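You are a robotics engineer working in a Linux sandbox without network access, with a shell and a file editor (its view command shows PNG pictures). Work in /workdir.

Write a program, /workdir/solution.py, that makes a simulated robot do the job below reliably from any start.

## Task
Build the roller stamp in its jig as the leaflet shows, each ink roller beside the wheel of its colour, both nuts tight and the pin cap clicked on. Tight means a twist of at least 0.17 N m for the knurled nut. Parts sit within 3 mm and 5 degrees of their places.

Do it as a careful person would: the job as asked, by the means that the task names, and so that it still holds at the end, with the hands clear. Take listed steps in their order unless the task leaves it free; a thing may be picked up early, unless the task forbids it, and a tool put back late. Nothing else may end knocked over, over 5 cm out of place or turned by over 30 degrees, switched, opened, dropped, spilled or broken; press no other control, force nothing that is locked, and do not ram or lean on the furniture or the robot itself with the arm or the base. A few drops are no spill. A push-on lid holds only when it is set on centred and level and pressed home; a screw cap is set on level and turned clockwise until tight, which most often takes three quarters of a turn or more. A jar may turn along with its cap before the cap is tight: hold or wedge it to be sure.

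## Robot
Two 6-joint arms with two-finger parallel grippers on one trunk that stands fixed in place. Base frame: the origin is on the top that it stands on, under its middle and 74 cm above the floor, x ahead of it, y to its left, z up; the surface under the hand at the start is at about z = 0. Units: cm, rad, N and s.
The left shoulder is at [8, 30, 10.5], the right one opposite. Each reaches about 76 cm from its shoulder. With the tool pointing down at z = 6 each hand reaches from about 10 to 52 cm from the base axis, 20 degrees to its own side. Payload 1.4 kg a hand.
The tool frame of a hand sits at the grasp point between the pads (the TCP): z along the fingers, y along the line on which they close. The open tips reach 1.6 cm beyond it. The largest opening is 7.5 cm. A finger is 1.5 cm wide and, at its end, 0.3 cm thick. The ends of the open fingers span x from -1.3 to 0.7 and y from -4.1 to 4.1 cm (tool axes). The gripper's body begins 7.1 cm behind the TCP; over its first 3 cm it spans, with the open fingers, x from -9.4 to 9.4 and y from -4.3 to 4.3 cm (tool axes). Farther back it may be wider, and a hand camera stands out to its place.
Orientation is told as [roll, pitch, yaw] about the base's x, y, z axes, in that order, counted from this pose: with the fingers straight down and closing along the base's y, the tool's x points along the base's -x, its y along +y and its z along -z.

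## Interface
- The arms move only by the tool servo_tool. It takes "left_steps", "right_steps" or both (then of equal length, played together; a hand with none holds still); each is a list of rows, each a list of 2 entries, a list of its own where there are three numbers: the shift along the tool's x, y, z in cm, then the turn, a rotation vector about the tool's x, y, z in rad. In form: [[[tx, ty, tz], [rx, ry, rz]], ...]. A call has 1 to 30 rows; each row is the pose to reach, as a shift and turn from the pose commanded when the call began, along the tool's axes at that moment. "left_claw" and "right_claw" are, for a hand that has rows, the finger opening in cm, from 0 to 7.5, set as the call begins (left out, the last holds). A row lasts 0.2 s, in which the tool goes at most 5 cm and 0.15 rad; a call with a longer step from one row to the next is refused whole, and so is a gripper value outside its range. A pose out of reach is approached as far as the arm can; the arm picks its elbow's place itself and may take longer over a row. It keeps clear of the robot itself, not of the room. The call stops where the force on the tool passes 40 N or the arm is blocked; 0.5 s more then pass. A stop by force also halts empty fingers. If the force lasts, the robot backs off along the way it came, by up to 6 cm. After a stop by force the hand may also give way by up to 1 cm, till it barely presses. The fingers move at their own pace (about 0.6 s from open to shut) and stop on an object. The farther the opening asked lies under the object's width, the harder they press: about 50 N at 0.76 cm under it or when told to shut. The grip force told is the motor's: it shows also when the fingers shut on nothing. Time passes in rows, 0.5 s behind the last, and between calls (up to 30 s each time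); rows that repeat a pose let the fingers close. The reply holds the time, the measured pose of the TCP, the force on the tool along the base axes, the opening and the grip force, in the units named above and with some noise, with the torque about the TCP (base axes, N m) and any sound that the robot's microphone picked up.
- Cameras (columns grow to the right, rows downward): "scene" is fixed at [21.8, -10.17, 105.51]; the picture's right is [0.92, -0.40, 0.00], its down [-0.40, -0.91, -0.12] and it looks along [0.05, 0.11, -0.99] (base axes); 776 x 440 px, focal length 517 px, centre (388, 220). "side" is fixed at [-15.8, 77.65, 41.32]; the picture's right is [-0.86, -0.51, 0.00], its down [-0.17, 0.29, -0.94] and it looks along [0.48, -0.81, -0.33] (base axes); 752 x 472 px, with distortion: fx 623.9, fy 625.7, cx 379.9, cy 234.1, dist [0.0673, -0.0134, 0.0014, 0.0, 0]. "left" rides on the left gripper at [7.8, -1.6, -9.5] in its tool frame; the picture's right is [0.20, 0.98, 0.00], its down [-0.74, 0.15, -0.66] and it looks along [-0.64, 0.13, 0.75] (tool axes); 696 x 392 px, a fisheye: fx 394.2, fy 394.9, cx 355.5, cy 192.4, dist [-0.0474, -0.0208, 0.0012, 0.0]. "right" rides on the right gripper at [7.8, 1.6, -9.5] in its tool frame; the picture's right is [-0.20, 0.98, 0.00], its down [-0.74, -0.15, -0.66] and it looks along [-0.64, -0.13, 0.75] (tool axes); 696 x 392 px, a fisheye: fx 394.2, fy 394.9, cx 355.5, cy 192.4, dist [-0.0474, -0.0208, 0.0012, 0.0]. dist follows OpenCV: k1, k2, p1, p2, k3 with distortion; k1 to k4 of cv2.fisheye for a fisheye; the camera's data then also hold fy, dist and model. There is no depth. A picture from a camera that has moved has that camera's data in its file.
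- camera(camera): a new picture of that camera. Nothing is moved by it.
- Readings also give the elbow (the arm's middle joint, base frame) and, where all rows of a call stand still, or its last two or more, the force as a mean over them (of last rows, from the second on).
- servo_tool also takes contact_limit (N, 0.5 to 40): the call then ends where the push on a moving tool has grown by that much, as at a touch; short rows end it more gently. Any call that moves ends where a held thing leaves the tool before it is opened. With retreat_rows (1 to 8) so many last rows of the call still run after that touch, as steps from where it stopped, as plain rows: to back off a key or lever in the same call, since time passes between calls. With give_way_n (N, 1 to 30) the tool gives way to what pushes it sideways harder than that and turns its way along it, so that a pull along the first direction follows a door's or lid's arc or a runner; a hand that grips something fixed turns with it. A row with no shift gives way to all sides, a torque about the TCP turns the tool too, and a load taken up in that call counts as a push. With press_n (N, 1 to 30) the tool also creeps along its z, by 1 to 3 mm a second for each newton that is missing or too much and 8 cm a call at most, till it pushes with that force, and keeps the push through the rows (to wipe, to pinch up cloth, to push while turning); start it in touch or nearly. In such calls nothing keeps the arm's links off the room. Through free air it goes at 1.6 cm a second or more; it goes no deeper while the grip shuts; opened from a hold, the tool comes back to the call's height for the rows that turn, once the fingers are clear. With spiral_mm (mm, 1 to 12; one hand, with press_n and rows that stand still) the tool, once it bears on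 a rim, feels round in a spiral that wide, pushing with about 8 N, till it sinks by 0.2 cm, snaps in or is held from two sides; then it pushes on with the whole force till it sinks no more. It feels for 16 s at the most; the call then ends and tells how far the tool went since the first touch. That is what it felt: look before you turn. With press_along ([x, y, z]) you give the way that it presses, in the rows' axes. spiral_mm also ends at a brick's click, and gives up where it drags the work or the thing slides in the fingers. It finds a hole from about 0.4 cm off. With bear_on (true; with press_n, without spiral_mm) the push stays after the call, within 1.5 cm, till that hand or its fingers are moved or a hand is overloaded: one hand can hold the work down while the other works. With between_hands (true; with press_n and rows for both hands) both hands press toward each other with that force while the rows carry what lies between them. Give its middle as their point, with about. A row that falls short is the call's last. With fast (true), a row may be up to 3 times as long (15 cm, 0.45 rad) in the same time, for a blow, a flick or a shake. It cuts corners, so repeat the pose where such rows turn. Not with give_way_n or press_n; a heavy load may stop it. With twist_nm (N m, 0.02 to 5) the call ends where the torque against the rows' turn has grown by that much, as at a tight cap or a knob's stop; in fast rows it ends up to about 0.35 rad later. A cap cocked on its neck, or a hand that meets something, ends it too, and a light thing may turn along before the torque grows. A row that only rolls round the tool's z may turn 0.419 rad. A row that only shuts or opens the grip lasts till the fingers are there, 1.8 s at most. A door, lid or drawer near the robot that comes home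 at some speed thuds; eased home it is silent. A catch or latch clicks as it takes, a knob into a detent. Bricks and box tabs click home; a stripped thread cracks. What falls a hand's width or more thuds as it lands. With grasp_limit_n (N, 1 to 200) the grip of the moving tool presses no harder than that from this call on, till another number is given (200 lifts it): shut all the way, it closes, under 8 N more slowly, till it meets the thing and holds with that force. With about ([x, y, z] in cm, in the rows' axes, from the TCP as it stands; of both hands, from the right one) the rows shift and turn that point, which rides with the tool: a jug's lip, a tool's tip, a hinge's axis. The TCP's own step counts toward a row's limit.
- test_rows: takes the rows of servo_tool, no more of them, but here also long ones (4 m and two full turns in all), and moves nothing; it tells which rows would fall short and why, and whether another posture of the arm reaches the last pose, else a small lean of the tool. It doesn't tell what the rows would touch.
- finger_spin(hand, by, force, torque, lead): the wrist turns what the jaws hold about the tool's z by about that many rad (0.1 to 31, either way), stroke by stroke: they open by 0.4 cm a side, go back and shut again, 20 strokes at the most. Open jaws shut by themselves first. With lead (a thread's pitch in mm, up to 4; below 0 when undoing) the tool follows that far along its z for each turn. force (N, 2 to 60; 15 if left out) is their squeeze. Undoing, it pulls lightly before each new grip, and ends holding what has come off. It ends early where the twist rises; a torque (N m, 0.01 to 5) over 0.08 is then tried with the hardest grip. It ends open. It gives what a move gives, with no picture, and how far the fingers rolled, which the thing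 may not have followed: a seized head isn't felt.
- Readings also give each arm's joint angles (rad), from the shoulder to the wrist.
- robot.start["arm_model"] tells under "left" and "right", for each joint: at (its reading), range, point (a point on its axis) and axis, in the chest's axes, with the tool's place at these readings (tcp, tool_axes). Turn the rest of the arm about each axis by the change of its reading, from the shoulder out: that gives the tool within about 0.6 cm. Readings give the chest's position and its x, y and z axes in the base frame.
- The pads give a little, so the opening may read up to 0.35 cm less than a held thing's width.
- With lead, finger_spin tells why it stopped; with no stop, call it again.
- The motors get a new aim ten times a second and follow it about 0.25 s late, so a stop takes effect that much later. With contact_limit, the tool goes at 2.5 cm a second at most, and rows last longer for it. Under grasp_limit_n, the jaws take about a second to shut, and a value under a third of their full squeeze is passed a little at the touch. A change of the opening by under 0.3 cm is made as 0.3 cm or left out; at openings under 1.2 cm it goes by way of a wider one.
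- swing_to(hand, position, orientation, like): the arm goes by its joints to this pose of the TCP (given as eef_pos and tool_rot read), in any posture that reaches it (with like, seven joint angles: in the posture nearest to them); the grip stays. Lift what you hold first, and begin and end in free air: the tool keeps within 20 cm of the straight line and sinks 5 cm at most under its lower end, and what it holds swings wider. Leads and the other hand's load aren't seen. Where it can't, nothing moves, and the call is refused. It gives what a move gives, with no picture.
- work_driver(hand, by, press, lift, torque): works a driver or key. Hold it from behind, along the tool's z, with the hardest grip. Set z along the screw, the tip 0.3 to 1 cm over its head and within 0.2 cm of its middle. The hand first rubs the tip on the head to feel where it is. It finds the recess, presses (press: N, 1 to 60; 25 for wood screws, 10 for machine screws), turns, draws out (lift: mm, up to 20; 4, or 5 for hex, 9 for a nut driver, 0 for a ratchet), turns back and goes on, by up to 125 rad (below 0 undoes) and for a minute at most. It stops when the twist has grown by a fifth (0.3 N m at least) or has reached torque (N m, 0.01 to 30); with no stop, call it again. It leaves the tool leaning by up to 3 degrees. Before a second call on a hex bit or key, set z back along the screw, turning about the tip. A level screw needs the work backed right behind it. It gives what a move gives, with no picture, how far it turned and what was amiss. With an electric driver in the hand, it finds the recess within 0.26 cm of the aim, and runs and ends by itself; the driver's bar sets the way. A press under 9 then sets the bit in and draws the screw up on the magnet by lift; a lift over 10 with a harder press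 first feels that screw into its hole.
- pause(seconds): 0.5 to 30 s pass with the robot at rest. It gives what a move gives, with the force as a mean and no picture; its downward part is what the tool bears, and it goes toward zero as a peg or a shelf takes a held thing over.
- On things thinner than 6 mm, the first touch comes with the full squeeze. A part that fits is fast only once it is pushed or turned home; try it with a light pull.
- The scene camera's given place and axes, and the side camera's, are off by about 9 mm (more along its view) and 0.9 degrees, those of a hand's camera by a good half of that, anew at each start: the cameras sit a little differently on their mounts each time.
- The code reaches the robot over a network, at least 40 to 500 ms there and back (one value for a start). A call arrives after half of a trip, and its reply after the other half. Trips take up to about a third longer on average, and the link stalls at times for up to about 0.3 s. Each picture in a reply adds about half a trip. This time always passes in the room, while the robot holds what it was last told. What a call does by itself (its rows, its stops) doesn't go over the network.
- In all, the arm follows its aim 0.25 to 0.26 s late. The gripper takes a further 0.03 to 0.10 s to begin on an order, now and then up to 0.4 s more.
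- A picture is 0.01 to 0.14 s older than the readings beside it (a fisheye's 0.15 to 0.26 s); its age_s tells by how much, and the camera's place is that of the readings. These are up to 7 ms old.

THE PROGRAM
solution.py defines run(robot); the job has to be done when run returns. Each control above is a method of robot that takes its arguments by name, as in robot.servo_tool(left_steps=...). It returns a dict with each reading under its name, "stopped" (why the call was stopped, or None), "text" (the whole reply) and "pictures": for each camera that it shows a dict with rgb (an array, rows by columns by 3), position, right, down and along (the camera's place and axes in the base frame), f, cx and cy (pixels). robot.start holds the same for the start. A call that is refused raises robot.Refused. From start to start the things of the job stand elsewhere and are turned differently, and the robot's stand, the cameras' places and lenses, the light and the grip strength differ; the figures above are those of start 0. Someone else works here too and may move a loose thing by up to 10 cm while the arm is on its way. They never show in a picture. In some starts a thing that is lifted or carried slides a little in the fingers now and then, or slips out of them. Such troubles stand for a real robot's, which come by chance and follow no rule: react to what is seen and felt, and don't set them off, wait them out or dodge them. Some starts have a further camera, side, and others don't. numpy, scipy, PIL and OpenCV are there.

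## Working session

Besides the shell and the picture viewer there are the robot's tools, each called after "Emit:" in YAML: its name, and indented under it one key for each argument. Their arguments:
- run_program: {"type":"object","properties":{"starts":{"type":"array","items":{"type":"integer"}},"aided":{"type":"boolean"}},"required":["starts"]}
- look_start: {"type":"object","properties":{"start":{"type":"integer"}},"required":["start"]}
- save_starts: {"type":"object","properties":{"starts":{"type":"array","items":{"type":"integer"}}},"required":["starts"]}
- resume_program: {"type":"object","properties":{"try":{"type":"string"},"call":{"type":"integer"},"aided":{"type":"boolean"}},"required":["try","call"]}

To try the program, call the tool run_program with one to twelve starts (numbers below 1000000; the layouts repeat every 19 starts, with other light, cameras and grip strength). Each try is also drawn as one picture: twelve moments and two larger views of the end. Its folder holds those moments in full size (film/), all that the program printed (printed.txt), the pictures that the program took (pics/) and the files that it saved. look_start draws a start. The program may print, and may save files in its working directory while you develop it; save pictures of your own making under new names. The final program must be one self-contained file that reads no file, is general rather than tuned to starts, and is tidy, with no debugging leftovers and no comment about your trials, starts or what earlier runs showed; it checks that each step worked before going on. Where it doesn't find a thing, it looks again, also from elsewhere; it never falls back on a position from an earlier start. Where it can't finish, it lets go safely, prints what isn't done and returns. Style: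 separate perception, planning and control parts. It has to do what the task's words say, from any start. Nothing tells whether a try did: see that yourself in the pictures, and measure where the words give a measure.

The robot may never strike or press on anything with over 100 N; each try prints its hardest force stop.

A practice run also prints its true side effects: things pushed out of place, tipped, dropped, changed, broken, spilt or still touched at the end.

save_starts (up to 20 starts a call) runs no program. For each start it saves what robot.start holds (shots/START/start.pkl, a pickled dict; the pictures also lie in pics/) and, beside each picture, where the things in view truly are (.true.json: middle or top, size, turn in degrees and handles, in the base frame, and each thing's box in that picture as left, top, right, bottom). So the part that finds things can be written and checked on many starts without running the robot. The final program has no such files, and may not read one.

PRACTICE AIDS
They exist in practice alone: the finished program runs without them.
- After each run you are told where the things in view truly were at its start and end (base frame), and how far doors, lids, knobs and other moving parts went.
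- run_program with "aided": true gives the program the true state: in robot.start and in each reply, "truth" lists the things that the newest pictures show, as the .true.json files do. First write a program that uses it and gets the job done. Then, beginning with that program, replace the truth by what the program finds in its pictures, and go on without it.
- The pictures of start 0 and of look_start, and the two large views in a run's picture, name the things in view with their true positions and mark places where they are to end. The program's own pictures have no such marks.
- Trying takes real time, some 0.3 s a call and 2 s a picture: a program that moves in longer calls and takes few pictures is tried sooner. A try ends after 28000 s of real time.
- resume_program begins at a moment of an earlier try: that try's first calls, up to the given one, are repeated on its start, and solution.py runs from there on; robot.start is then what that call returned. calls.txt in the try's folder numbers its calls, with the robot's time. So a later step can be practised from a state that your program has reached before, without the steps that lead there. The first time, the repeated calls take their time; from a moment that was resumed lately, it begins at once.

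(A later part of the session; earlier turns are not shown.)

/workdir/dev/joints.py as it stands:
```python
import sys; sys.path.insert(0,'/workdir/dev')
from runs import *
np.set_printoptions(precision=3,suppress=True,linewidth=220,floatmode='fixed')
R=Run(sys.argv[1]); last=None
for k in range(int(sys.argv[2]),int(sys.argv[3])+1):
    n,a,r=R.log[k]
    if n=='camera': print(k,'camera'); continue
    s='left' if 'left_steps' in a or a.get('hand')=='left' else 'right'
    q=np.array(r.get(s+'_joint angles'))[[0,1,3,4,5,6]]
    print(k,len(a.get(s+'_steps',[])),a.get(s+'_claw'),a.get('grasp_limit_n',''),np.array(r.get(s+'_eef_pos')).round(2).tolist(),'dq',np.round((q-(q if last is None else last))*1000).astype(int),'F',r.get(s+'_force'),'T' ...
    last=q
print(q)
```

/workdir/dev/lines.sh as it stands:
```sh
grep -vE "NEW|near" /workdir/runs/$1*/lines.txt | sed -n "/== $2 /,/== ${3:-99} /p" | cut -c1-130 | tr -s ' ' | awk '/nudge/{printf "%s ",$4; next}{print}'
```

Emit:
run_program:
  starts: [0,1,2,4,5,6,7,9,10,11,12,13]

```text
start 0: the program ran to its end; ended at 1591 s after 718 calls; force stops 0; side effects: none; picture: runs/028_start0/film.png
truly, at the start (base frame, cm): red picture wheel middle [20.2, 6.6, 0.6], turned -93.0 degrees; red ink roller middle [26.5, -9.9, 1.0], turned 63.0 degrees; yellow picture wheel middle [42.7, 22.1, 0.6], turned -14.0 degrees; spacer ring middle [15.7, -0.8, 0.4], turned -148.0 degrees; yellow ink roller middle [28.9, -21.0, 1.0], turned -112.0 degrees; green picture wheel middle [19.3, 23.1, 0.6], turned 49.0 degrees; spacer ring middle [46.8, 5.1, 0.4], turned -144.0 degrees; green ink roller middle [47.3, -14.5, 1.0], turned -88.0 degrees; blue picture wheel middle [38.2, 34.7, 0.6], turned -85.0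 degrees; spacer ring middle [47.1, 15.7, 0.4], turned 2.0 degrees; blue ink roller middle [14.5, -10.5, 1.0], turned -142.0 degrees; purple picture wheel middle [33.2, 22.6, 0.6], turned -3.0 degrees; spacer ring middle [20.6, -15.1, 0.4], turned -47.0 degrees; purple ink roller middle [28.3, -15.9, 1.0], turned -97.0 degrees; wooden grip middle [54.2, -24.0, 4.8], turned -172.0 degrees; side plate middle [44.0, 7.0, 1.3], turned -90.0 degrees
truly, at the end (base frame, cm): red picture wheel middle [34.0, 9.3, 2.5], turned -52.0 degrees; red ink roller middle [34.0, 5.6, 2.6], turned 75.0 degrees; yellow picture wheel middle [34.0, 9.4, 4.4], turned -25.0 degrees; spacer ring middle [34.0, 9.3, 3.5], turned -91.0 degrees; yellow ink roller middle [34.0, 5.7, 4.5], turned -92.0 degrees; green picture wheel middle [34.0, 9.3, 6.3], turned 121.0 degrees; green ink roller middle [34.1, 5.7, 6.4], turned -16.0 degrees; blue picture wheel middle [34.0, 9.3, 8.2], turned 85.0 degrees; spacer ring middle [34.0, 9.3, 7.2], turned 13.0 degrees; blue ink roller middle [34.1, 5.7, 8.3], turned -150.0 degrees; purple picture wheel middle [34.0, 9.3, 10.1], turned 26.0 degrees; spacer ring middle [34.0, 9.3, 5.4], turned -7.0 degrees; purple ink roller middle [34.1, 5.7, 10.2], turned -126.0 degrees; wooden grip middle [33.9, -3.2, 6.4], turned -149.0 degrees; side plate middle [34.0, 3.1, 11.2], turned -91.0 degrees; knurled nut middle [34.1, 9.3, 12.2], turned 140.0 degrees
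718 The stamp is built.

start 1: the program ran to its end; ended at 1905 s after 801 calls; force stops 0; side effects: roller frame tipped; roller frame was pushed out of place; picture: runs/028_start1/film.png
truly, at the start (base frame, cm): red picture wheel middle [21.0, 5.0, 0.6], turned -35.0 degrees; red ink roller middle [21.0, -9.3, 1.0], turned -1.0 degrees; yellow picture wheel middle [46.0, 21.5, 0.6], turned -91.0 degrees; spacer ring middle [20.1, -1.1, 0.4], turned 168.0 degrees; yellow ink roller middle [37.2, -28.1, 1.0], turned 36.0 degrees; green picture wheel middle [19.8, 15.4, 0.6], turned 150.0 degrees; spacer ring middle [38.4, 16.5, 0.4], turned -13.0 degrees; green ink roller middle [38.6, -15.9, 1.0], turned 176.0 degrees; blue picture wheel middle [36.6, 23.5, 0.6], turned 98.0 degrees; spacer ring middle [14.6, -5.9, 0.4], turned 44.0 degrees; blue ink roller middle [36.2, -20.5, 1.0], turned -90.0 degrees; purple picture wheel middle [18.6, 26.5, 0.6], turned 81.0 degrees; spacer ring middle [40.2, -9.5, 0.4], turned 44.0 degrees; purple ink roller middle [32.6, -11.7, 1.0], turned -71.0 degrees; wooden grip middle [28.1, -0.5, 4.8], turned -127.0 degrees; side plate middle [44.0, 7.0, 1.3], turned -90.0 degrees
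truly, at the end (base frame, cm): red picture wheel middle [30.0, 11.0, 3.7], turned -145.0 degrees; red ink roller middle [29.7, 7.3, 3.4], turned -117.0 degrees; yellow picture wheel middle [28.1, 11.1, 3.2], turned 82.0 degrees; spacer ring middle [29.1, 11.0, 3.4], turned 109.0 degrees; yellow ink roller middle [27.9, 7.5, 3.1], turned 30.0 degrees; green picture wheel middle [26.2, 11.2, 2.9], turned -95.0 degrees; spacer ring middle [25.2, 11.3, 2.8], turned -118.0 degrees; green ink roller middle [26.0, 7.5, 2.8], turned -69.0 degrees; blue picture wheel middle [24.3, 11.3, 2.6], turned -95.0 degrees; spacer ring middle [27.1, 11.2, 3.1], turned 109.0 degrees; blue ink roller middle [24.1, 7.6, 2.5], turned 115.0 degrees; purple picture wheel middle [22.4, 11.4, 2.4], turned 77.0 degrees; spacer ring middle [23.4, 11.4, 2.5], turned 88.0 degrees; purple ink roller middle [22.2, 7.8, 2.2], turned -88.0 degrees; wooden grip middle [25.6, -1.3, 2.4], turned -57.0 degrees; side plate middle [21.1, 5.3, 1.9], turned -93.0 degrees
129 mounting the spacer: the spacer is not where it was seen
482 mounting the grip: the grip is not where it was seen
752 tightening the nut: stopped in row 10 (right hand): the held thing left the tool; the commanded pose is now th
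759 tightening the nut: the stamp does not show as it should
764 tightening the nut: the stamp does not show as it should
769 tightening the nut: the stamp does not show as it should
774 tightening the nut: the stamp does not show as it should
779 tightening the nut: the stamp does not show as it should
784 tightening the nut: the stamp does not show as it should
789 tightening the nut: the stamp does not show as it should
794 tightening the nut: the stamp does not show as it should
799 tightening the nut: the stamp does not show as it should
801 Not done: tightening the nut, mounting the pin cap, clicking on the pin cap

start 2: the program ran to its end; ended at 1498 s after 713 calls; force stops 0; side effects: none; picture: runs/028_start2/film.png
truly, at the start (base frame, cm): red picture wheel middle [24.4, 12.1, 0.6], turned 25.0 degrees; red ink roller middle [27.0, -14.6, 1.0], turned 20.0 degrees; yellow picture wheel middle [36.8, 21.6, 0.6], turned -78.0 degrees; spacer ring middle [43.7, 29.6, 0.4], turned 153.0 degrees; yellow ink roller middle [29.6, -21.0, 1.0], turned 149.0 degrees; green picture wheel middle [15.3, 19.8, 0.6], turned -85.0 degrees; spacer ring middle [30.7, 20.3, 0.4], turned 70.0 degrees; green ink roller middle [37.5, -18.8, 1.0], turned 37.0 degrees; blue picture wheel middle [36.5, 30.1, 0.6], turned -106.0 degrees; spacer ring middle [10.8, 11.7, 0.4], turned 176.0 degrees; blue ink roller middle [15.6, -3.5, 1.0], turned 138.0 degrees; purple picture wheel middle [29.2, 36.0, 0.6], turned 176.0 degrees; spacer ring middle [23.3, 0.3, 0.4], turned 156.0 degrees; purple ink roller middle [36.1, -13.0, 1.0], turned -61.0 degrees; wooden grip middle [43.1, -18.3, 4.8], turned 177.0 degrees; side plate middle [44.0, 7.0,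 1.3], turned -90.0 degrees
truly, at the end (base frame, cm): red picture wheel middle [34.1, 9.3, 2.5], turned -125.0 degrees; red ink roller middle [34.1, 5.7, 2.6], turned 22.0 degrees; yellow picture wheel middle [34.1, 9.4, 4.4], turned 54.0 degrees; spacer ring middle [34.1, 9.3, 9.1], turned 144.0 degrees; yellow ink roller middle [34.1, 5.7, 4.5], turned -65.0 degrees; green picture wheel middle [34.1, 9.4, 6.3], turned -3.0 degrees; spacer ring middle [34.1, 9.4, 7.2], turned 82.0 degrees; green ink roller middle [34.1, 5.6, 6.4], turned 112.0 degrees; blue picture wheel middle [34.1, 9.4, 8.2], turned -125.0 degrees; spacer ring middle [34.1, 9.3, 3.5], turned -37.0 degrees; blue ink roller middle [34.1, 5.6, 8.3], turned 139.0 degrees; purple picture wheel middle [34.1, 9.3, 10.1], turned -160.0 degrees; spacer ring middle [34.1, 9.4, 5.4], turned -158.0 degrees; purple ink roller middle [34.1, 5.7, 10.2], turned 25.0 degrees; wooden grip middle [34.0, -3.2, 6.4], turned -149.0 degrees; side plate middle [34.1, 3.1, 11.2], turned -91.0 degrees
713 The stamp is built.

start 4: the program ran to its end; ended at 1980 s after 887 calls; force stops 0; side effects: none; picture: runs/028_start4/film.png
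truly, at the start (base frame, cm): red picture wheel middle [34.0, 18.1, 0.6], turned -94.0 degrees; red ink roller middle [29.8, -23.2, 1.0], turned -55.0 degrees; yellow picture wheel middle [44.5, 22.4, 0.6], turned -105.0 degrees; spacer ring middle [24.3, 10.7, 0.4], turned -97.0 degrees; yellow ink roller middle [26.2, -12.2, 1.0], turned -107.0 degrees; green picture wheel middle [25.1, 24.4, 0.6], turned -139.0 degrees; spacer ring middle [15.6, -1.9, 0.4], turned 175.0 degrees; green ink roller middle [36.2, -15.6, 1.0], turned 106.0 degrees; blue picture wheel middle [36.3, 31.0, 0.6], turned 115.0 degrees; spacer ring middle [25.6, -28.2, 0.4], turned 69.0 degrees; blue ink roller middle [19.0, -11.4, 1.0], turned 176.0 degrees; purple picture wheel middle [16.4, 23.9, 0.6], turned -100.0 degrees; spacer ring middle [40.5, 16.7, 0.4], turned 87.0 degrees; purple ink roller middle [22.8, -5.0, 1.0], turned 102.0 degrees; wooden grip middle [19.8, -17.7, 4.8], turned 144.0 degrees; side plate middle [44.0, 7.0, 1.3], turned -90.0 degrees
truly, at the end (base frame, cm): red picture wheel middle [34.0, 9.3, 2.5], turned -61.0 degrees; red ink roller middle [34.1, 5.6, 2.6], turned -10.0 degrees; yellow picture wheel middle [34.1, 9.3, 4.4], turned -111.0 degrees; spacer ring middle [34.0, 9.3, 3.5], turned 143.0 degrees; yellow ink roller middle [34.1, 5.6, 4.5], turned -130.0 degrees; green picture wheel middle [34.1, 9.3, 6.3], turned -116.0 degrees; spacer ring middle [34.0, 9.3, 5.4], turned -69.0 degrees; green ink roller middle [34.1, 5.6, 6.4], turned 131.0 degrees; blue picture wheel middle [34.0, 9.3, 8.2], turned 97.0 degrees; spacer ring middle [34.0, 9.3, 9.1], turned 152.0 degrees; blue ink roller middle [34.1, 5.6, 8.3], turned -169.0 degrees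; purple picture wheel middle [34.0, 9.3, 10.1], turned -39.0 degrees; spacer ring middle [34.0, 9.3, 7.2], turned 82.0 degrees; purple ink roller middle [34.1, 5.7, 10.2], turned 75.0 degrees; wooden grip middle [34.0, -3.2, 6.4], turned 95.0 degrees; side plate middle [34.1, 3.1, 11.2], turned -91.0 degrees
134 mounting the spacer: the fingers did not close on the spacer
170 mounting the green wheel: the green wheel is not where it was seen
531 mounting the grip: the grip is not where it was seen
552 mounting the grip: the grip is not where it was seen
887 The stamp is built.

start 5: the program ran to its end; ended at 2125 s after 851 calls; force stops 0; side effects: none; picture: runs/028_start5/film.png
truly, at the start (base frame, cm): red picture wheel middle [33.5, 20.7, 0.6], turned -79.0 degrees; red ink roller middle [13.8, -13.1, 1.0], turned -134.0 degrees; yellow picture wheel middle [43.3, 20.2, 0.6], turned 44.0 degrees; spacer ring middle [32.5, 30.9, 0.4], turned 177.0 degrees; yellow ink roller middle [46.4, -12.5, 1.0], turned -170.0 degrees; green picture wheel middle [20.7, 8.4, 0.6], turned -86.0 degrees; spacer ring middle [21.5, 30.3, 0.4], turned -46.0 degrees; green ink roller middle [41.3, -12.1, 1.0], turned -85.0 degrees; blue picture wheel middle [40.2, 36.3, 0.6], turned 56.0 degrees; spacer ring middle [38.5, -32.8, 0.4], turned -111.0 degrees; blue ink roller middle [12.2, -4.7, 1.0], turned 97.0 degrees; purple picture wheel middle [20.5, 22.9, 0.6], turned -62.0 degrees; spacer ring middle [25.9, -10.1, 0.4], turned 50.0 degrees; purple ink roller middle [34.3, -22.2, 1.0], turned 106.0 degrees; wooden grip middle [55.0, -26.5, 4.8], turned -166.0 degrees; side plate middle [44.0, 7.0, 1.3], turned -90.0 degrees
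truly, at the end (base frame, cm): red picture wheel middle [34.1, 9.2, 2.5], turned -59.0 degrees; red ink roller middle [34.1, 5.5, 2.6], turned -157.0 degrees; yellow picture wheel middle [34.1, 9.2, 4.4], turned 44.0 degrees; spacer ring middle [34.1, 9.1, 7.2], turned 162.0 degrees; yellow ink roller middle [34.1, 5.5, 4.5], turned -81.0 degrees; green picture wheel middle [34.1, 9.2, 6.3], turned -36.0 degrees; spacer ring middle [34.1, 9.2, 5.4], turned -4.0 degrees; green ink roller middle [34.1, 5.5, 6.4], turned -86.0 degrees; blue picture wheel middle [34.1, 9.1, 8.2], turned -138.0 degrees; spacer ring middle [34.1, 9.1, 9.1], turned -2.0 degrees; blue ink roller middle [34.1, 5.5, 8.3], turned 83.0 degrees; purple picture wheel middle [34.1, 9.2, 10.1], turned 5.0 degrees; spacer ring middle [34.1, 9.2, 3.5], turned -59.0 degrees; purple ink roller middle [34.1, 5.5, 10.2], turned 134.0 degrees; wooden grip middle [34.0, -3.3, 6.4], turned -138.0 degrees; side plate middle [34.0, 3.0, 11.2], turned -91.0 degrees
782 mounting the pin cap: the pin cap is not where it was seen
789 mounting the pin cap: there is no room to take the pin cap
796 mounting the pin cap: the pin cap is not where it was seen
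803 mounting the pin cap: there is no room to take the pin cap
810 mounting the pin cap: the pin cap is not where it was seen
818 mounting the pin cap: the pin cap is not where it was seen
826 mounting the pin cap: the pin cap is not where it was seen
834 mounting the pin cap: the pin cap is not where it was seen
841 mounting the pin cap: there is no room to take the pin cap
848 mounting the pin cap: the pin cap is not where it was seen
851 Not done: mounting the pin cap, clicking on the pin cap

start 6: the program ran to its end; ended at 1895 s after 821 calls; force stops 0; side effects: none; picture: runs/028_start6/film.png
truly, at the start (base frame, cm): red picture wheel middle [30.4, 21.2, 0.6], turned -125.0 degrees; red ink roller middle [29.7, -16.3, 1.0], turned -37.0 degrees; yellow picture wheel middle [47.3, 23.4, 0.6], turned -83.0 degrees; spacer ring middle [18.2, -6.5, 0.4], turned 45.0 degrees; yellow ink roller middle [22.5, -21.5, 1.0], turned 126.0 degrees; green picture wheel middle [22.4, 13.0, 0.6], turned 30.0 degrees; spacer ring middle [43.2, -23.9, 0.4], turned 19.0 degrees; green ink roller middle [34.5, -17.5, 1.0], turned -106.0 degrees; blue picture wheel middle [41.9, 31.7, 0.6], turned -4.0 degrees; spacer ring middle [34.7, -22.5, 0.4], turned -154.0 degrees; blue ink roller middle [23.7, 1.8, 1.0], turned 56.0 degrees; purple picture wheel middle [27.3, 35.0, 0.6], turned -173.0 degrees; spacer ring middle [14.5, 17.7, 0.4], turned -134.0 degrees; purple ink roller middle [34.7, -11.4, 1.0], turned -109.0 degrees; wooden grip middle [27.7, -5.2, 4.8], turned 46.0 degrees; side plate middle [44.0, 7.0, 1.3], turned -90.0 degrees
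truly, at the end (base frame, cm): red picture wheel middle [34.1, 9.2, 2.5], turned 45.0 degrees; red ink roller middle [34.1, 5.5, 2.6], turned 78.0 degrees; yellow picture wheel middle [34.0, 9.2, 4.4], turned -143.0 degrees; spacer ring middle [34.0, 9.2, 3.5], turned -100.0 degrees; yellow ink roller middle [34.1, 5.5, 4.5], turned -107.0 degrees; green picture wheel middle [34.0, 9.2, 6.3], turned -149.0 degrees; spacer ring middle [34.0, 9.2, 9.1], turned 93.0 degrees; green ink roller middle [34.1, 5.5, 6.4], turned -73.0 degrees; blue picture wheel middle [34.0, 9.2, 8.2], turned -13.0 degrees; spacer ring middle [34.0, 9.2, 7.2], turned -133.0 degrees; blue ink roller middle [34.1, 5.5, 8.3], turned -62.0 degrees; purple picture wheel middle [34.0, 9.2, 10.1], turned -90.0 degrees; spacer ring middle [34.0, 9.2, 5.4], turned -32.0 degrees; purple ink roller middle [34.1, 5.5, 10.2], turned -164.0 degrees; wooden grip middle [34.0, -3.3, 6.4], turned 66.0 degrees; side plate middle [34.1, 3.0, 11.3], turned -91.0 degrees
491 mounting the grip: the grip is not where it was seen
821 The stamp is built.

start 7: the program ran to its end; ended at 1632 s after 784 calls; force stops 0; side effects: none; picture: runs/028_start7/film.png
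truly, at the start (base frame, cm): red picture wheel middle [32.5, 22.4, 0.6], turned -82.0 degrees; red ink roller middle [44.5, -24.5, 1.0], turned -162.0 degrees; yellow picture wheel middle [45.2, 21.9, 0.6], turned 150.0 degrees; spacer ring middle [20.5, 12.2, 0.4], turned -144.0 degrees; yellow ink roller middle [36.8, -19.3, 1.0], turned -13.0 degrees; green picture wheel middle [19.1, 18.1, 0.6], turned 97.0 degrees; spacer ring middle [38.6, -11.4, 0.4], turned 115.0 degrees; green ink roller middle [28.3, -13.4, 1.0], turned -96.0 degrees; blue picture wheel middle [38.6, 34.7, 0.6], turned 148.0 degrees; spacer ring middle [38.0, -27.6, 0.4], turned -147.0 degrees; blue ink roller middle [20.6, 0.6, 1.0], turned -150.0 degrees; purple picture wheel middle [17.2, 30.5, 0.6], turned -125.0 degrees; spacer ring middle [47.9, 12.8, 0.4], turned -93.0 degrees; purple ink roller middle [24.2, -5.8, 1.0], turned 42.0 degrees; wooden grip middle [18.3, -4.2, 4.8], turned -2.0 degrees; side plate middle [44.0, 7.0, 1.3], turned -90.0 degrees
truly, at the end (base frame, cm): red picture wheel middle [34.1, 9.3, 2.5], turned -84.0 degrees; red ink roller middle [34.0, 5.7, 2.6], turned -113.0 degrees; yellow picture wheel middle [34.1, 9.4, 4.4], turned -11.0 degrees; spacer ring middle [34.1, 9.3, 3.5], turned 33.0 degrees; yellow ink roller middle [34.0, 5.7, 4.5], turned -3.0 degrees; green picture wheel middle [34.1, 9.3, 6.3], turned -164.0 degrees; spacer ring middle [34.1, 9.3, 7.2], turned 113.0 degrees; green ink roller middle [34.0, 5.7, 6.4], turned -99.0 degrees; blue picture wheel middle [34.1, 9.3, 8.2], turned -42.0 degrees; blue ink roller middle [34.1, 5.6, 8.3], turned -134.0 degrees; purple picture wheel middle [34.1, 9.3, 10.1], turned -95.0 degrees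; spacer ring middle [34.1, 9.3, 9.1], turned -150.0 degrees; purple ink roller middle [34.1, 5.6, 10.2], turned -47.0 degrees; wooden grip middle [33.9, -3.2, 6.4], turned -22.0 degrees; side plate middle [34.1, 3.1, 11.2], turned -91.0 degrees; knurled nut middle [34.1, 9.3, 12.2], turned 121.0 degrees
784 The stamp is built.

start 9: the program ran to its end; ended at 1704 s after 755 calls; force stops 0; side effects: none; picture: runs/028_start9/film.png
truly, at the start (base frame, cm): red picture wheel middle [31.7, 20.8, 0.6], turned -83.0 degrees; red ink roller middle [16.7, -17.3, 1.0], turned 169.0 degrees; yellow picture wheel middle [46.2, 21.6, 0.6], turned -116.0 degrees; spacer ring middle [14.1, 17.3, 0.4], turned 61.0 degrees; yellow ink roller middle [30.1, -18.6, 1.0], turned 90.0 degrees; green picture wheel middle [18.6, 7.7, 0.6], turned 179.0 degrees; spacer ring middle [11.2, -14.1, 0.4], turned -145.0 degrees; green ink roller middle [44.5, -9.0, 1.0], turned 3.0 degrees; blue picture wheel middle [36.3, 29.8, 0.6], turned -101.0 degrees; spacer ring middle [24.4, 8.7, 0.4], turned 70.0 degrees; blue ink roller middle [16.6, -8.1, 1.0], turned -168.0 degrees; purple picture wheel middle [28.8, 28.2, 0.6], turned 20.0 degrees; spacer ring middle [35.5, -12.4, 0.4], turned -149.0 degrees; purple ink roller middle [21.4, -6.2, 1.0], turned 169.0 degrees; wooden grip middle [39.7, -25.3, 4.8], turned -1.0 degrees; side plate middle [44.0, 7.0, 1.3], turned -90.0 degrees
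truly, at the end (base frame, cm): red picture wheel middle [34.1, 9.3, 2.5], turned 118.0 degrees; red ink roller middle [34.1, 5.7, 2.6], turned 113.0 degrees; yellow picture wheel middle [34.1, 9.4, 4.4], turned 174.0 degrees; spacer ring middle [34.1, 9.4, 3.5], turned 140.0 degrees; yellow ink roller middle [34.0, 5.7, 4.5], turned 101.0 degrees; green picture wheel middle [34.1, 9.3, 6.3], turned -120.0 degrees; spacer ring middle [34.1, 9.3, 9.1], turned -152.0 degrees; green ink roller middle [34.1, 5.7, 6.4], turned -9.0 degrees; blue picture wheel middle [34.1, 9.4, 8.2], turned -82.0 degrees; spacer ring middle [34.1, 9.3, 5.4], turned 85.0 degrees; blue ink roller middle [34.1, 5.7, 8.3], turned -118.0 degrees; purple picture wheel middle [34.1, 9.4, 10.1], turned 70.0 degrees; spacer ring middle [34.1, 9.4, 7.2], turned -158.0 degrees; purple ink roller middle [34.1, 5.7, 10.2], turned 146.0 degrees; wooden grip middle [34.0, -3.2, 6.4], turned 27.0 degrees; side plate middle [34.1, 3.1, 11.2], turned -90.0 degrees
755 The stamp is built.

start 10: the program ran to its end; ended at 1314 s after 594 calls; force stops 0; side effects: none; picture: runs/028_start10/film.png
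truly, at the start (base frame, cm): red picture wheel middle [34.8, 24.9, 0.6], turned 100.0 degrees; red ink roller middle [32.2, -22.3, 1.0], turned -25.0 degrees; yellow picture wheel middle [45.0, 27.4, 0.6], turned -88.0 degrees; spacer ring middle [40.7, 17.8, 0.4], turned 179.0 degrees; yellow ink roller middle [25.3, -6.7, 1.0], turned -13.0 degrees; green picture wheel middle [19.7, 25.5, 0.6], turned -102.0 degrees; spacer ring middle [7.4, 0.8, 0.4], turned -116.0 degrees; green ink roller middle [42.0, -4.8, 1.0], turned -76.0 degrees; blue picture wheel middle [45.5, 36.0, 0.6], turned -17.0 degrees; spacer ring middle [14.9, 6.7, 0.4], turned -70.0 degrees; blue ink roller middle [20.4, -8.5, 1.0], turned 3.0 degrees; purple picture wheel middle [32.5, 37.8, 0.6], turned -58.0 degrees; spacer ring middle [30.2, -13.7, 0.4], turned 64.0 degrees; purple ink roller middle [31.2, -6.5, 1.0], turned -47.0 degrees; wooden grip middle [39.5, -10.8, 4.8], turned 150.0 degrees; side plate middle [44.0, 12.0, 1.3], turned -90.0 degrees
truly, at the end (base frame, cm): red picture wheel middle [33.9, 14.1, 2.6], turned 149.0 degrees; red ink roller middle [32.2, -22.3, 1.0], turned -25.0 degrees; yellow picture wheel middle [34.0, 14.1, 4.4], turned 114.0 degrees; spacer ring middle [40.7, 17.8, 0.4], turned 179.0 degrees; yellow ink roller middle [25.3, -6.7, 1.0], turned -13.0 degrees; green picture wheel middle [33.9, 14.2, 6.3], turned -32.0 degrees; spacer ring middle [33.9, 14.1, 7.3], turned -45.0 degrees; green ink roller middle [42.0, -4.8, 1.0], turned -76.0 degrees; blue picture wheel middle [33.9, 14.1, 8.2], turned -37.0 degrees; spacer ring middle [34.0, 14.2, 3.5], turned 12.0 degrees; blue ink roller middle [20.4, -8.5, 1.0], turned 3.0 degrees; purple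 picture wheel middle [32.5, 37.8, 0.6], turned -58.0 degrees; purple ink roller middle [31.2, -6.5, 1.0], turned -47.0 degrees; wooden grip middle [39.5, -10.8, 4.8], turned 150.0 degrees; side plate middle [44.0, 12.0, 1.3], turned -90.0 degrees; knurled nut middle [42.4, 0.2, 0.6], turned 92.0 degrees
178 mounting the spacer: the spacer does not sit in the fingers as it should
190 mounting the spacer: the spacer is not where it was seen
218 mounting the spacer: the spacer does not sit in the fingers as it should
298 mounting the spacer: no spacer can be taken to its rod
313 mounting the spacer: the spacer is not where it was seen
359 mounting the spacer: the spacer is not where it was seen
388 mounting the spacer: no spacer can be taken to its rod
434 mounting the spacer: the spacer is not where it was seen
479 mounting the spacer: the spacer is not where it was seen
521 mounting the spacer: no spacer can be taken to its rod
562 mounting the spacer: no spacer can be taken to its rod
574 mounting the spacer: no spacer can be taken to its rod
591 mounting the spacer: the spacer is not where it was seen
594 Not done: mounting the spacer, mounting the purple wheel, mounting the red roller, mounting the yellow roller,

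start 11: the program ran to its end; ended at 1633 s after 663 calls; force stops 0; side effects: roller frame tipped; roller frame was pushed out of place; picture: runs/028_start11/film.png
truly, at the start (base frame, cm): red picture wheel middle [40.8, 30.1, 0.6], turned -101.0 degrees; red ink roller middle [44.6, -8.4, 1.0], turned 157.0 degrees; yellow picture wheel middle [46.4, 40.8, 0.6], turned 93.0 degrees; spacer ring middle [16.3, 13.9, 0.4], turned -170.0 degrees; yellow ink roller middle [24.6, -6.3, 1.0], turned -85.0 degrees; green picture wheel middle [21.3, 22.4, 0.6], turned 33.0 degrees; spacer ring middle [46.9, 29.8, 0.4], turned 155.0 degrees; green ink roller middle [40.8, -0.7, 1.0], turned -122.0 degrees; blue picture wheel middle [27.8, 36.4, 0.6], turned -37.0 degrees; spacer ring middle [31.2, -3.8, 0.4], turned -13.0 degrees; blue ink roller middle [10.9, 12.6, 1.0], turned 140.0 degrees; purple picture wheel middle [34.0, 46.0, 0.6], turned 171.0 degrees; spacer ring middle [16.7, -16.1, 0.4], turned -15.0 degrees; purple ink roller middle [22.5, 3.2, 1.0], turned 88.0 degrees; wooden grip middle [29.3, -19.5, 4.8], turned -170.0 degrees; side plate middle [44.0, 17.0, 1.3], turned -90.0 degrees
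truly, at the end (base frame, cm): red picture wheel middle [37.7, 20.3, 3.6], turned -101.0 degrees; red ink roller middle [37.3, 16.6, 3.3], turned -95.0 degrees; yellow picture wheel middle [39.6, 20.0, 3.3], turned 86.0 degrees; spacer ring middle [38.7, 20.1, 3.4], turned -100.0 degrees; yellow ink roller middle [39.2, 16.3, 3.2], turned -97.0 degrees; green picture wheel middle [41.5, 19.7, 3.2], turned 80.0 degrees; spacer ring middle [40.5, 19.8, 3.3], turned 77.0 degrees; green ink roller middle [41.1, 16.1, 3.1], turned -98.0 degrees; blue picture wheel middle [43.4, 19.4, 3.2], turned 99.0 degrees; spacer ring middle [42.5, 19.6, 3.2], turned -95.0 degrees; blue ink roller middle [43.0, 15.8, 3.0], turned 82.0 degrees; purple picture wheel middle [45.3, 19.1, 3.0], turned 47.0 degrees; spacer ring middle [44.4, 19.3, 3.0], turned 83.0 degrees; purple ink roller middle [44.8, 15.5, 2.9], turned 91.0 degrees; wooden grip middle [40.0, 7.3, 2.8], turned -93.0 degrees; side plate middle [45.5, 12.8, 2.8], turned -97.0 degrees
242 mounting the spacer: the fingers met something beside the spacer
259 mounting the spacer: the left hand can't get where it should
614 tightening the nut: stopped in row 21 (left hand): the held thing left the tool; the commanded pose is now the
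621 tightening the nut: the stamp does not show as it should
626 tightening the nut: the stamp does not show as it should
631 tightening the nut: the stamp does not show as it should
636 tightening the nut: the stamp does not show as it should
641 tightening the nut: the stamp does not show as it should
646 tightening the nut: the stamp does not show as it should
651 tightening the nut: the stamp does not show as it should
656 tightening the nut: the stamp does not show as it should
661 tightening the nut: the stamp does not show as it should
663 Not done: tightening the nut, mounting the nut, tightening the nut, mounting the pin cap, clicking on the pin

start 12: the program ran to its end; ended at 1788 s after 794 calls; force stops 0; side effects: none; picture: runs/028_start12/film.png
truly, at the start (base frame, cm): red picture wheel middle [32.6, 22.5, 0.6], turned 65.0 degrees; red ink roller middle [29.5, -22.2, 1.0], turned -48.0 degrees; yellow picture wheel middle [41.1, 22.4, 0.6], turned -114.0 degrees; spacer ring middle [47.9, 20.6, 0.4], turned -171.0 degrees; yellow ink roller middle [35.7, -24.4, 1.0], turned -36.0 degrees; green picture wheel middle [16.3, 5.6, 0.6], turned 161.0 degrees; spacer ring middle [28.9, 13.3, 0.4], turned -64.0 degrees; green ink roller middle [37.3, -15.1, 1.0], turned -79.0 degrees; blue picture wheel middle [46.1, 33.8, 0.6], turned -112.0 degrees; spacer ring middle [48.9, 4.7, 0.4], turned -167.0 degrees; blue ink roller middle [11.9, -12.1, 1.0], turned -92.0 degrees; purple picture wheel middle [38.7, 30.6, 0.6], turned 4.0 degrees; spacer ring middle [31.0, -32.5, 0.4], turned -58.0 degrees; purple ink roller middle [21.3, -9.9, 1.0], turned -2.0 degrees; wooden grip middle [50.9, -23.2, 4.8], turned 50.0 degrees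; side plate middle [44.0, 7.0, 1.3], turned -90.0 degrees
truly, at the end (base frame, cm): red picture wheel middle [34.1, 9.3, 2.5], turned -107.0 degrees; red ink roller middle [34.1, 5.6, 2.6], turned -40.0 degrees; yellow picture wheel middle [34.1, 9.3, 4.4], turned 76.0 degrees; spacer ring middle [34.1, 9.4, 3.5], turned 20.0 degrees; yellow ink roller middle [34.0, 5.7, 4.5], turned 94.0 degrees; green picture wheel middle [34.1, 9.4, 6.3], turned -149.0 degrees; green ink roller middle [34.0, 5.7, 6.4], turned -59.0 degrees; blue picture wheel middle [34.0, 9.3, 8.2], turned -123.0 degrees; spacer ring middle [34.1, 9.3, 9.1], turned -150.0 degrees; blue ink roller middle [34.0, 5.7, 8.3], turned -131.0 degrees; purple picture wheel middle [34.1, 9.3, 10.1], turned -176.0 degrees; spacer ring middle [34.1, 9.4, 5.4], turned 81.0 degrees; purple ink roller middle [34.0, 5.7, 10.2], turned -22.0 degrees; wooden grip middle [34.1, -3.2, 6.4], turned 130.0 degrees; side plate middle [34.1, 3.1, 11.2], turned -90.0 degrees; knurled nut middle [34.1, 9.3, 12.2], turned -66.0 degrees
74 mounting the spacer: the spacer does not sit in the fingers as it should
268 mounting the spacer: the spacer does not sit in the fingers as it should
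472 mounting the grip: the grip is not where it was seen
794 The stamp is built.

start 13: the program ran to its end; ended at 1739 s after 942 calls; force stops 0; side effects: none; picture: runs/028_start13/film.png
truly, at the start (base frame, cm): red picture wheel middle [33.8, 41.8, 0.6], turned -97.0 degrees; red ink roller middle [18.1, -2.3, 1.0], turned -145.0 degrees; yellow picture wheel middle [42.9, 41.4, 0.6], turned -72.0 degrees; spacer ring middle [45.8, 35.0, 0.4], turned 179.0 degrees; yellow ink roller middle [37.6, 2.2, 1.0], turned 161.0 degrees; green picture wheel middle [21.2, 24.1, 0.6], turned -61.0 degrees; spacer ring middle [28.2, 3.7, 0.4], turned -47.0 degrees; green ink roller middle [46.2, 9.0, 1.0], turned -74.0 degrees; blue picture wheel middle [34.8, 50.3, 0.6], turned -113.0 degrees; spacer ring middle [26.4, 43.6, 0.4], turned -21.0 degrees; blue ink roller middle [21.3, 3.8, 1.0], turned 21.0 degrees; purple picture wheel middle [13.2, 44.3, 0.6], turned 102.0 degrees; spacer ring middle [33.0, 6.3, 0.4], turned -76.0 degrees; purple ink roller middle [38.1, 7.3, 1.0], turned -91.0 degrees; wooden grip middle [14.0, 12.5, 4.8], turned -55.0 degrees; side plate middle [44.0, 27.0, 1.3], turned -90.0 degrees
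truly, at the end (base frame, cm): red picture wheel middle [33.9, 29.3, 2.5], turned -97.0 degrees; red ink roller middle [34.0, 25.7, 2.6], turned -66.0 degrees; yellow picture wheel middle [34.0, 29.4, 4.4], turned -82.0 degrees; spacer ring middle [34.0, 29.4, 9.1], turned 168.0 degrees; yellow ink roller middle [34.0, 25.7, 4.5], turned -145.0 degrees; green picture wheel middle [34.0, 29.4, 6.3], turned -1.0 degrees; spacer ring middle [34.0, 29.3, 5.4], turned 39.0 degrees; green ink roller middle [34.0, 25.7, 6.4], turned -164.0 degrees; blue picture wheel middle [33.9, 29.3, 8.2], turned 71.0 degrees; spacer ring middle [33.9, 29.4, 3.5], turned -4.0 degrees; blue ink roller middle [34.0, 25.7, 8.3], turned -107.0 degrees; purple picture wheel middle [34.0, 29.4, 10.1], turned 3.0 degrees; spacer ring middle [34.0, 29.4, 7.2], turned -31.0 degrees; purple ink roller middle [34.0, 25.7, 10.2], turned -43.0 degrees; wooden grip middle [34.0, 16.8, 6.4], turned -35.0 degrees; side plate middle [44.0, 27.0, 1.3], turned -90.0 degrees
571 mounting the side plate: no side plate can be taken to its rod
612 mounting the side plate: no side plate can be taken to its rod
653 mounting the side plate: no side plate can be taken to its rod
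694 mounting the side plate: no side plate can be taken to its rod
735 mounting the side plate: no side plate can be taken to its rod
776 mounting the side plate: no side plate can be taken to its rod
817 mounting the side plate: no side plate can be taken to its rod
858 mounting the side plate: no side plate can be taken to its rod
899 mounting the side plate: no side plate can be taken to its rod
940 mounting the side plate: no side plate can be taken to its rod
942 Not done: mounting the side plate, mounting the nut, tightening the nut, mounting the nut, tightening the nut,
```

```bash
cd /workdir; for s in 0 1 2 4 5 6 7 9 11 12; do echo "### $s"; grep -E "== (18|20|19|21|22) |nudge|height|STOP|heard|straddle" runs/028_start$s/lines.txt | awk '/== 18/{f=1} f' | tr -s ' ' | awk '/nudge/{printf "%s ",$4; next} /STOP/{printf "[stop %s@%s] ",$7,$1; next} /==/{printf "\n%s: ",$4; next} /height/{printf "h%s ",$4; next} /straddle/{printf "(%s %s %s) ",$6,$7,$8; next} {printf "%s ",$4}' | uniq | cut -c1-330; echo; done
```

```text
### 0

18: h0.71 ([0. 0.14 0.01]) 0.06 0.10 0.67 h0.15 
19: h0.57 
20: h0.62 ([-0.03 -0.03 0.05]) 0.04 0.10 0.04 0.02 0.06 [stop 17@667] 0.24 0.23 0.34 h0.01 
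21: h0.15 
22: h0.15 ([ 0.02 -0.02) snap 

### 1

18: h0.72 ([-0.04 -0.01 -0.1) 0.07 0.10 [stop 23@642] 0.19 0.28 0.45 h0.08 
19: h0.63 
20: h0.54 ([-0.02 0.02 -0.05]) 0.04 0.05 -0.02 0.02 0.07 0.02 0.07 0.06 [stop 7@750] 0.08 thud [stop 10@752] 
20: 

### 2

18: h0.78 ([-0.05 0.03 -0.03]) 0.02 [stop 23@539] 0.21 [stop 4@544] 0.09 0.39 h0.24 
19: h0.68 
20: h0.63 ([-0.02 0.01 -0.06]) 0.07 0.10 0.11 0.03 0.12 0.02 [stop 19@649] 0.26 0.28 [stop 3@655] 0.12 0.42 h0.05 
21: h0.16 
22: h0.13 ([ 0.03 0.02) snap 

### 4

18: h0.71 ([-0.11 -0.07 -0.09]) 0.04 0.10 0.27 [stop 5@716] 0.34 h0.15 
19: h0.56 
20: h0.55 ([-0.02 0.07 -0.02]) 0.06 -0.01 0.01 0.01 0.09 0.03 0.05 0.02 0.02 [stop 11@832] 0.10 [stop 3@834] 0.19 0.34 h-0.04 
21: h0.12 
22: h0.14 ([ 0.14 -0.18) snap 

### 5

18: h0.69 ([ 0.01 -0.02) 0.05 0.09 0.08 [stop 22@643] 0.07 0.27 [stop 4@650] 0.10 0.10 [stop 3@657] 0.13 0.08 0.36 h0.09 
19: h0.57 
20: h0.58 ([ 0.05 -0.02) -0.00 0.06 0.05 0.04 0.06 0.10 [stop 16@764] 0.12 0.26 0.24 0.21 0.10 0.41 h-0.05 
21: 

### 6

18: h0.70 ([-0.03 0.02 0.01]) 0.04 0.04 [stop 22@647] 0.03 [stop 2@649] 0.13 0.37 h0.07 
19: h0.57 
20: h0.63 ([-0.01 0.14 -0.06]) 0.06 0.07 0.11 0.10 0.13 [stop 6@755] 0.23 0.33 h-0.04 
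21: h0.11 
22: h0.15 ([-0.07 -0.1 0.1) snap 

### 7

18: h0.72 ([0.07 0.04 0.11]) 0.03 0.09 0.25 [stop 5@617] 0.23 0.37 h0.18 
19: h0.66 
20: h0.56 ([-0.02 0.1 0.01]) 0.04 0.09 0.04 0.04 0.07 0.05 0.07 [stop 18@726] 0.11 [stop 3@728] 0.15 [stop 3@730] 0.01 [stop 4@732] 0.28 0.38 h-0.03 
21: h0.09 
22: h0.10 ([ 0.04 -0.13) snap 

### 9

18: h0.65 ([0.01 0.01 0.01]) 0.05 0.09 0.08 0.05 [stop 22@594] 0.05 [stop 2@596] 0.29 0.37 h0.15 
19: h0.57 
20: h0.55 ([ 0.04 0.06) 0.00 -0.04 -0.01 0.06 0.04 0.10 -0.02 [stop 15@702] 0.07 [stop 3@704] 0.40 h-0.01 
21: h0.12 
22: ([-0.54 -0.42 0.28]) h0.12 ([0.11 0.09 0.18]) snap 

### 11

18: h0.49 ([-0.06 -0.04 0.01]) 0.07 0.08 0.08 0.05 0.17 [stop 21@614] 
18: 

### 12

18: h0.63 ([-0.04 -0.12 0.08]) 0.06 0.13 0.08 0.09 [stop 22@629] 0.08 0.44 h0.14 
19: h0.54 
20: h0.61 ([-0.03 -0. -0.01]) 0.05 0.07 0.02 0.01 0.02 0.04 [stop 15@732] 0.15 [stop 4@734] 0.20 0.20 0.42 h-0.02 
21: h0.06 
22: h0.09 ([-0.04 0.14 0.01]) snap 
```

```bash
cd /workdir && python dev/joints.py 028_start1 738 753 | cut -c1-180; echo; python dev/joints.py 028_start11 590 615 | cut -c1-180; sh dev/lines.sh 028_start11 17 19 | head -30
```

```text
738 22 None  [33.69, -3.47, 13.97] dq [0 0 0 0 0 0] F [7.2, 3.7, 2.4] T [-0.03, 0.07, 0.07] w 3.63 0.1 
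739 1 0.0 42 [33.71, -3.44, 13.98] dq [ 2 -2  0 -4  2  7] F [6.1, 3.2, 2.4] T [-0.02, 0.08, 0.06] w 2.33 37.7 
740 20 None  [33.98, -2.98, 13.84] dq [  57   64  -89  145  567 2161] F [-4.4, -6.1, 0.3] T [-0.03, 0.05, 0.08] w 2.33 37.3 
741 4 None  [33.87, -2.94, 13.86] dq [ 0  2 -2 11 -3 39] F [-3.4, -7.1, -0.4] T [0.07, -0.08, 0.1] w 2.33 37.7 
742 1 3.5999999999999996  [33.67, -2.69, 13.75] dq [ 5  7 -9  6 -7  8] F [-3.3, -5.4, -2.8] T [-0.03, -0.06, 0.07] w 3.6 0.0 
743 22 None  [33.75, -3.62, 14.0] dq [  -68   -77   103  -158  -560 -2218] F [6.5, 4.2, 2.5] T [0.0, 0.1, 0.08] w 3.6 0.1 
744 1 0.0 42 [33.76, -3.58, 13.99] dq [ 2  0  2 -4  3  2] F [5.3, 3.7, 1.1] T [0.0, 0.1, 0.07] w 2.33 37.3 
745 19 None  [33.87, -2.92, 13.89] dq [  65   70  -98  149  567 2173] F [-3.1, -7.2, -0.2] T [-0.03, -0.04, 0.1] w 2.33 37.4 
746 4 None  [33.76, -2.85, 13.88] dq [ 0  4 -5 13 -3 40] F [-4.1, -6.7, -0.3] T [0.13, -0.1, 0.12] w 2.33 37.6 
747 1 3.5999999999999996  [33.64, -2.65, 13.89] dq [  1   0   0   0 -10   5] F [-2.6, -4.4, -2.7] T [-0.03, -0.06, 0.09] w 3.63 0.1 
748 22 None  [33.73, -3.64, 13.98] dq [  -68   -74   103  -160  -557 -2218] F [6.2, 4.0, 3.6] T [-0.04, 0.12, 0.06] w 3.63 0.0 
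749 1 0.0 42 [33.81, -3.59, 13.97] dq [ 2  0  2 -4  3  1] F [3.9, 2.7, 1.1] T [0.0, 0.11, 0.07] w 2.33 37.3 
750 19 None  [33.75, -3.47, 13.93] dq [  19  -45   68 -127  171  615] F [-0.5, -0.5, 1.3] T [0.04, -0.01, -0.18] w 2.33 37.2 
751 4 None  [33.6, -3.36, 13.89] dq [ 2  2  0  2 -3 -4] F [-4.5, -4.5, -0.6] T [-0.01, -0.15, 0.04] w 2.33 36.8 
752 10 None  [33.64, -2.95, 13.87] dq [ 30  22 -33  50 265 863] F [0.1, -0.1, 0.4] T [0.02, 0.0, -0.03] w 0.0 41.7 thud
753 1 3.0  [33.66, -2.97, 13.87] dq [0 0 0 0 0 0] F [0.2, -0.1, -0.1] T [0.0, 0.0, -0.01] w 3.01 0.0 
[0.784 0.326 1.379 1.162 1.747 0.634]

590 30 None  [34.16, 19.61, 13.66] dq [0 0 0 0 0 0] F [4.6, -1.9, 3.1] T [0.0, 0.11, -0.05] w 3.6 0.1 
591 9 None  [34.51, 19.44, 13.46] dq [  -7 -115  138  -26    0  764] F [-4.6, 0.0, -1.5] T [0.0, 0.12, 0.05] w 3.6 0.1 
592 1 0.0 42 [34.5, 19.44, 13.45] dq [-2  1 -2  2  0 -7] F [-6.5, -0.7, 0.0] T [0.04, 0.02, 0.07] w 2.36 37.9 
593 30 None  [34.31, 18.73, 13.47] dq [  290   109  -120    12   -21 -3045] F [3.9, -2.0, 1.6] T [0.07, 0.01, 0.1] w 2.33 36.9 
594 7 None  [34.2, 18.9, 13.46] dq [  -5 -123  136  -10    0 -730] F [2.9, -3.1, 0.4] T [-0.03, -0.01, 0.08] w 2.33 36.9 
595 4 None  [34.23, 18.95, 13.48] dq [ -2  -7   7   1   3 -47] F [2.2, -3.5, 0.9] T [-0.04, 0.04, 0.08] w 2.33 37.0 
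596 1 3.5999999999999996  [34.32, 19.08, 13.65] dq [ 0 -5  0  0  9 -3] F [2.7, -2.3, 1.3] T [-0.06, 0.12, 0.03] w 3.63 0.0 
597 30 None  [34.27, 19.6, 13.52] dq [-274  147 -160   18    7 3064] F [5.7, -2.0, 2.1] T [0.0, 0.11, -0.06] w 3.63 0.0 
598 9 None  [34.38, 19.37, 13.45] dq [  -5 -126  143  -23    2  770] F [-5.4, -0.4, -2.3] T [0.0, 0.13, 0.03] w 3.63 0.1 
599 1 0.0 42 [34.37, 19.38, 13.44] dq [ 0  2 -2  2  0 -7] F [-6.2, -0.1, -0.5] T [-0.01, -0.01, 0.08] w 2.33 38.5 
600 30 None  [34.27, 18.75, 13.54] dq [  286   110  -124    14   -20 -3047] F [4.3, -1.0, 1.6] T [0.08, 0.03, 0.11] w 2.26 35.5 
601 7 None  [34.22, 18.94, 13.5] dq [  -7 -126  141  -16   -1 -737] F [1.9, -3.2, 2.6] T [0.06, -0.02, 0.09] w 2.26 35.2 
602 4 None  [34.15, 19.03, 13.5] dq [ -2  -5   6   5   3 -43] F [3.4, -2.7, 0.9] T [-0.08, 0.01, 0.05] w 2.26 35.0 
603 1 3.5999999999999996  [34.17, 18.95, 13.45] dq [ 0  0  0 -1 -2  0] F [0.4, -0.8, 0.8] T [0.02, -0.01, 0.01] w 3.56 0.1 
604 30 None  [34.31, 19.49, 13.66] dq [-270  145 -170   22   20 3070] F [5.8, -2.5, 3.1] T [0.0, 0.1, -0.07] w 3.56 0.0 
605 9 None  [34.3, 19.43, 13.3] dq [  -7 -126  157  -29    0  761] F [-5.2, -0.9, -3.0] T [0.01, 0.07, 0.05] w 3.56 0.1 
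606 1 0.0 42 [34.4, 19.39, 13.28] dq [-2  4 -5  0  0 -6] F [-6.5, 0.2, -0.1] T [-0.01, 0.01, 0.08] w 2.36 37.8 
607 30 None  [34.27, 18.73, 13.39] dq [  288   110  -126    15   -21 -3047] F [4.7, -2.2, 0.2] T [0.05, 0.03, 0.09] w 2.36 37.2 
608 7 None  [34.22, 18.91, 13.38] dq [  -7 -124  140  -15   -4 -716] F [3.0, -3.8, -0.5] T [0.01, -0.01, 0.24] w 2.33 36.4 
609 4 None  [34.1, 19.05, 13.38] dq [  0  -7   7   5   5 -43] F [4.1, -3.5, -0.1] T [-0.1, 0.03, 0.17] w 2.33 36.3 
610 1 3.5999999999999996  [34.19, 19.19, 13.67] dq [  0  -9   0   0  13 -16] F [3.8, -2.3, 0.3] T [-0.12, -0.01, 0.06] w 3.63 0.2 
611 30 None  [34.26, 19.57, 13.64] dq [-276  147 -167   23    3 3065] F [5.5, -2.3, 2.4] T [0.01, 0.06, -0.05] w 3.63 0.1 
612 9 None  [34.4, 19.47, 13.4] dq [  -8 -121  146  -25    0  763] F [-4.6, -0.1, -2.0] T [-0.02, 0.08, 0.01] w 3.63 0.1 
613 1 0.0 42 [34.45, 19.48, 13.47] dq [ 0  2 -5  0  0 -7] F [-6.7, -0.2, 0.8] T [0.0, -0.02, 0.13] w 2.33 38.0 
614 30 None  [34.71, 18.89, 13.49] dq [  178   244  -288    49   -16 -2067] F [0.4, -0.1, 1.2] T [0.01, -0.03, 0.0] w 0.0 41.5 
615 1 3.0  [34.73, 18.9, 13.48] dq [0 0 0 0 2 2] F [0.7, -0.1, 0.8] T [0.04, 0.04, 0.02] w 3.01 0.3 
[ 0.400  0.300  1.440  1.398  1.569 -0.225]
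 527 1188 == 17 mounting the nut
 531 1197 take nut left tilt 0.00 yaw 1.40 [47.17 5.09] score 0.96 cost 3.06
 534 1208 part 0.87/95 x2 0 
 536 1213 land take err [-0.44 0.19 -0.75]
 537 1213 part 0.69/114 x2 0 
 539 1216 land take err [-0.24 0.22 -0.64]
 540 1219 slide take err [-0.02 0.04 -0.04] z 1.79
 542 1222 slide take err [ 0.36 -0.13 0.69] z 5.52
 543 1222 load 0.74/94 x2 0 
 543 1222 held shift [-0.01 0.01 0.05] turn [-0. 0.01 0. ] w 2.26
 546 1229 load 0.72/94 x2 0 
 546 1229 held shift [-0.01 0. 0.02] turn [ 0. -0. 0.] w 2.26
 546 1229 jig 0.72/207 x2 1 
 550 1236 hover [-0.05 -0.04 0.31] beside (0, 0, 0) release 0.00
 551 1238 slide thread err [-0.01 -0.03 0.18] z 14.02
 556 1254 slide mount err [ 0.31 -0.13 -0.03] z 15.36
 557 1254 jig 0.78/714 x2 13 
 557 1254 height 0.59
 558 1256 presence 0.44
 558 1256 == 18 tightening the nut
 562 1272 jig 0.63/343 x2 1 LOW
 562 1272 height 0.49
 565 1278 slide straddle err [-0.06 -0.04 0.01] z 13.52
0.07 0.08 0.08 0.05 0.17  614 1471 STOP stopped in row 21 (left hand): the held thing left the tool; the commanded pose is now the measured one
 614 1471 !! tightening the nut: stopped in row 21 (left hand): the held thing left the tool; the commanded pose is now the measu
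 618 1485 == 18 tightening the nut
 621 1493 jig 0.08/344 x2 0 LOW
 621 1493 !! tightening the nut: the stamp does not show as it should
 623 1501 == 18 tightening the nut
 626 1510 jig 0.07/343 x2 0 LOW
```

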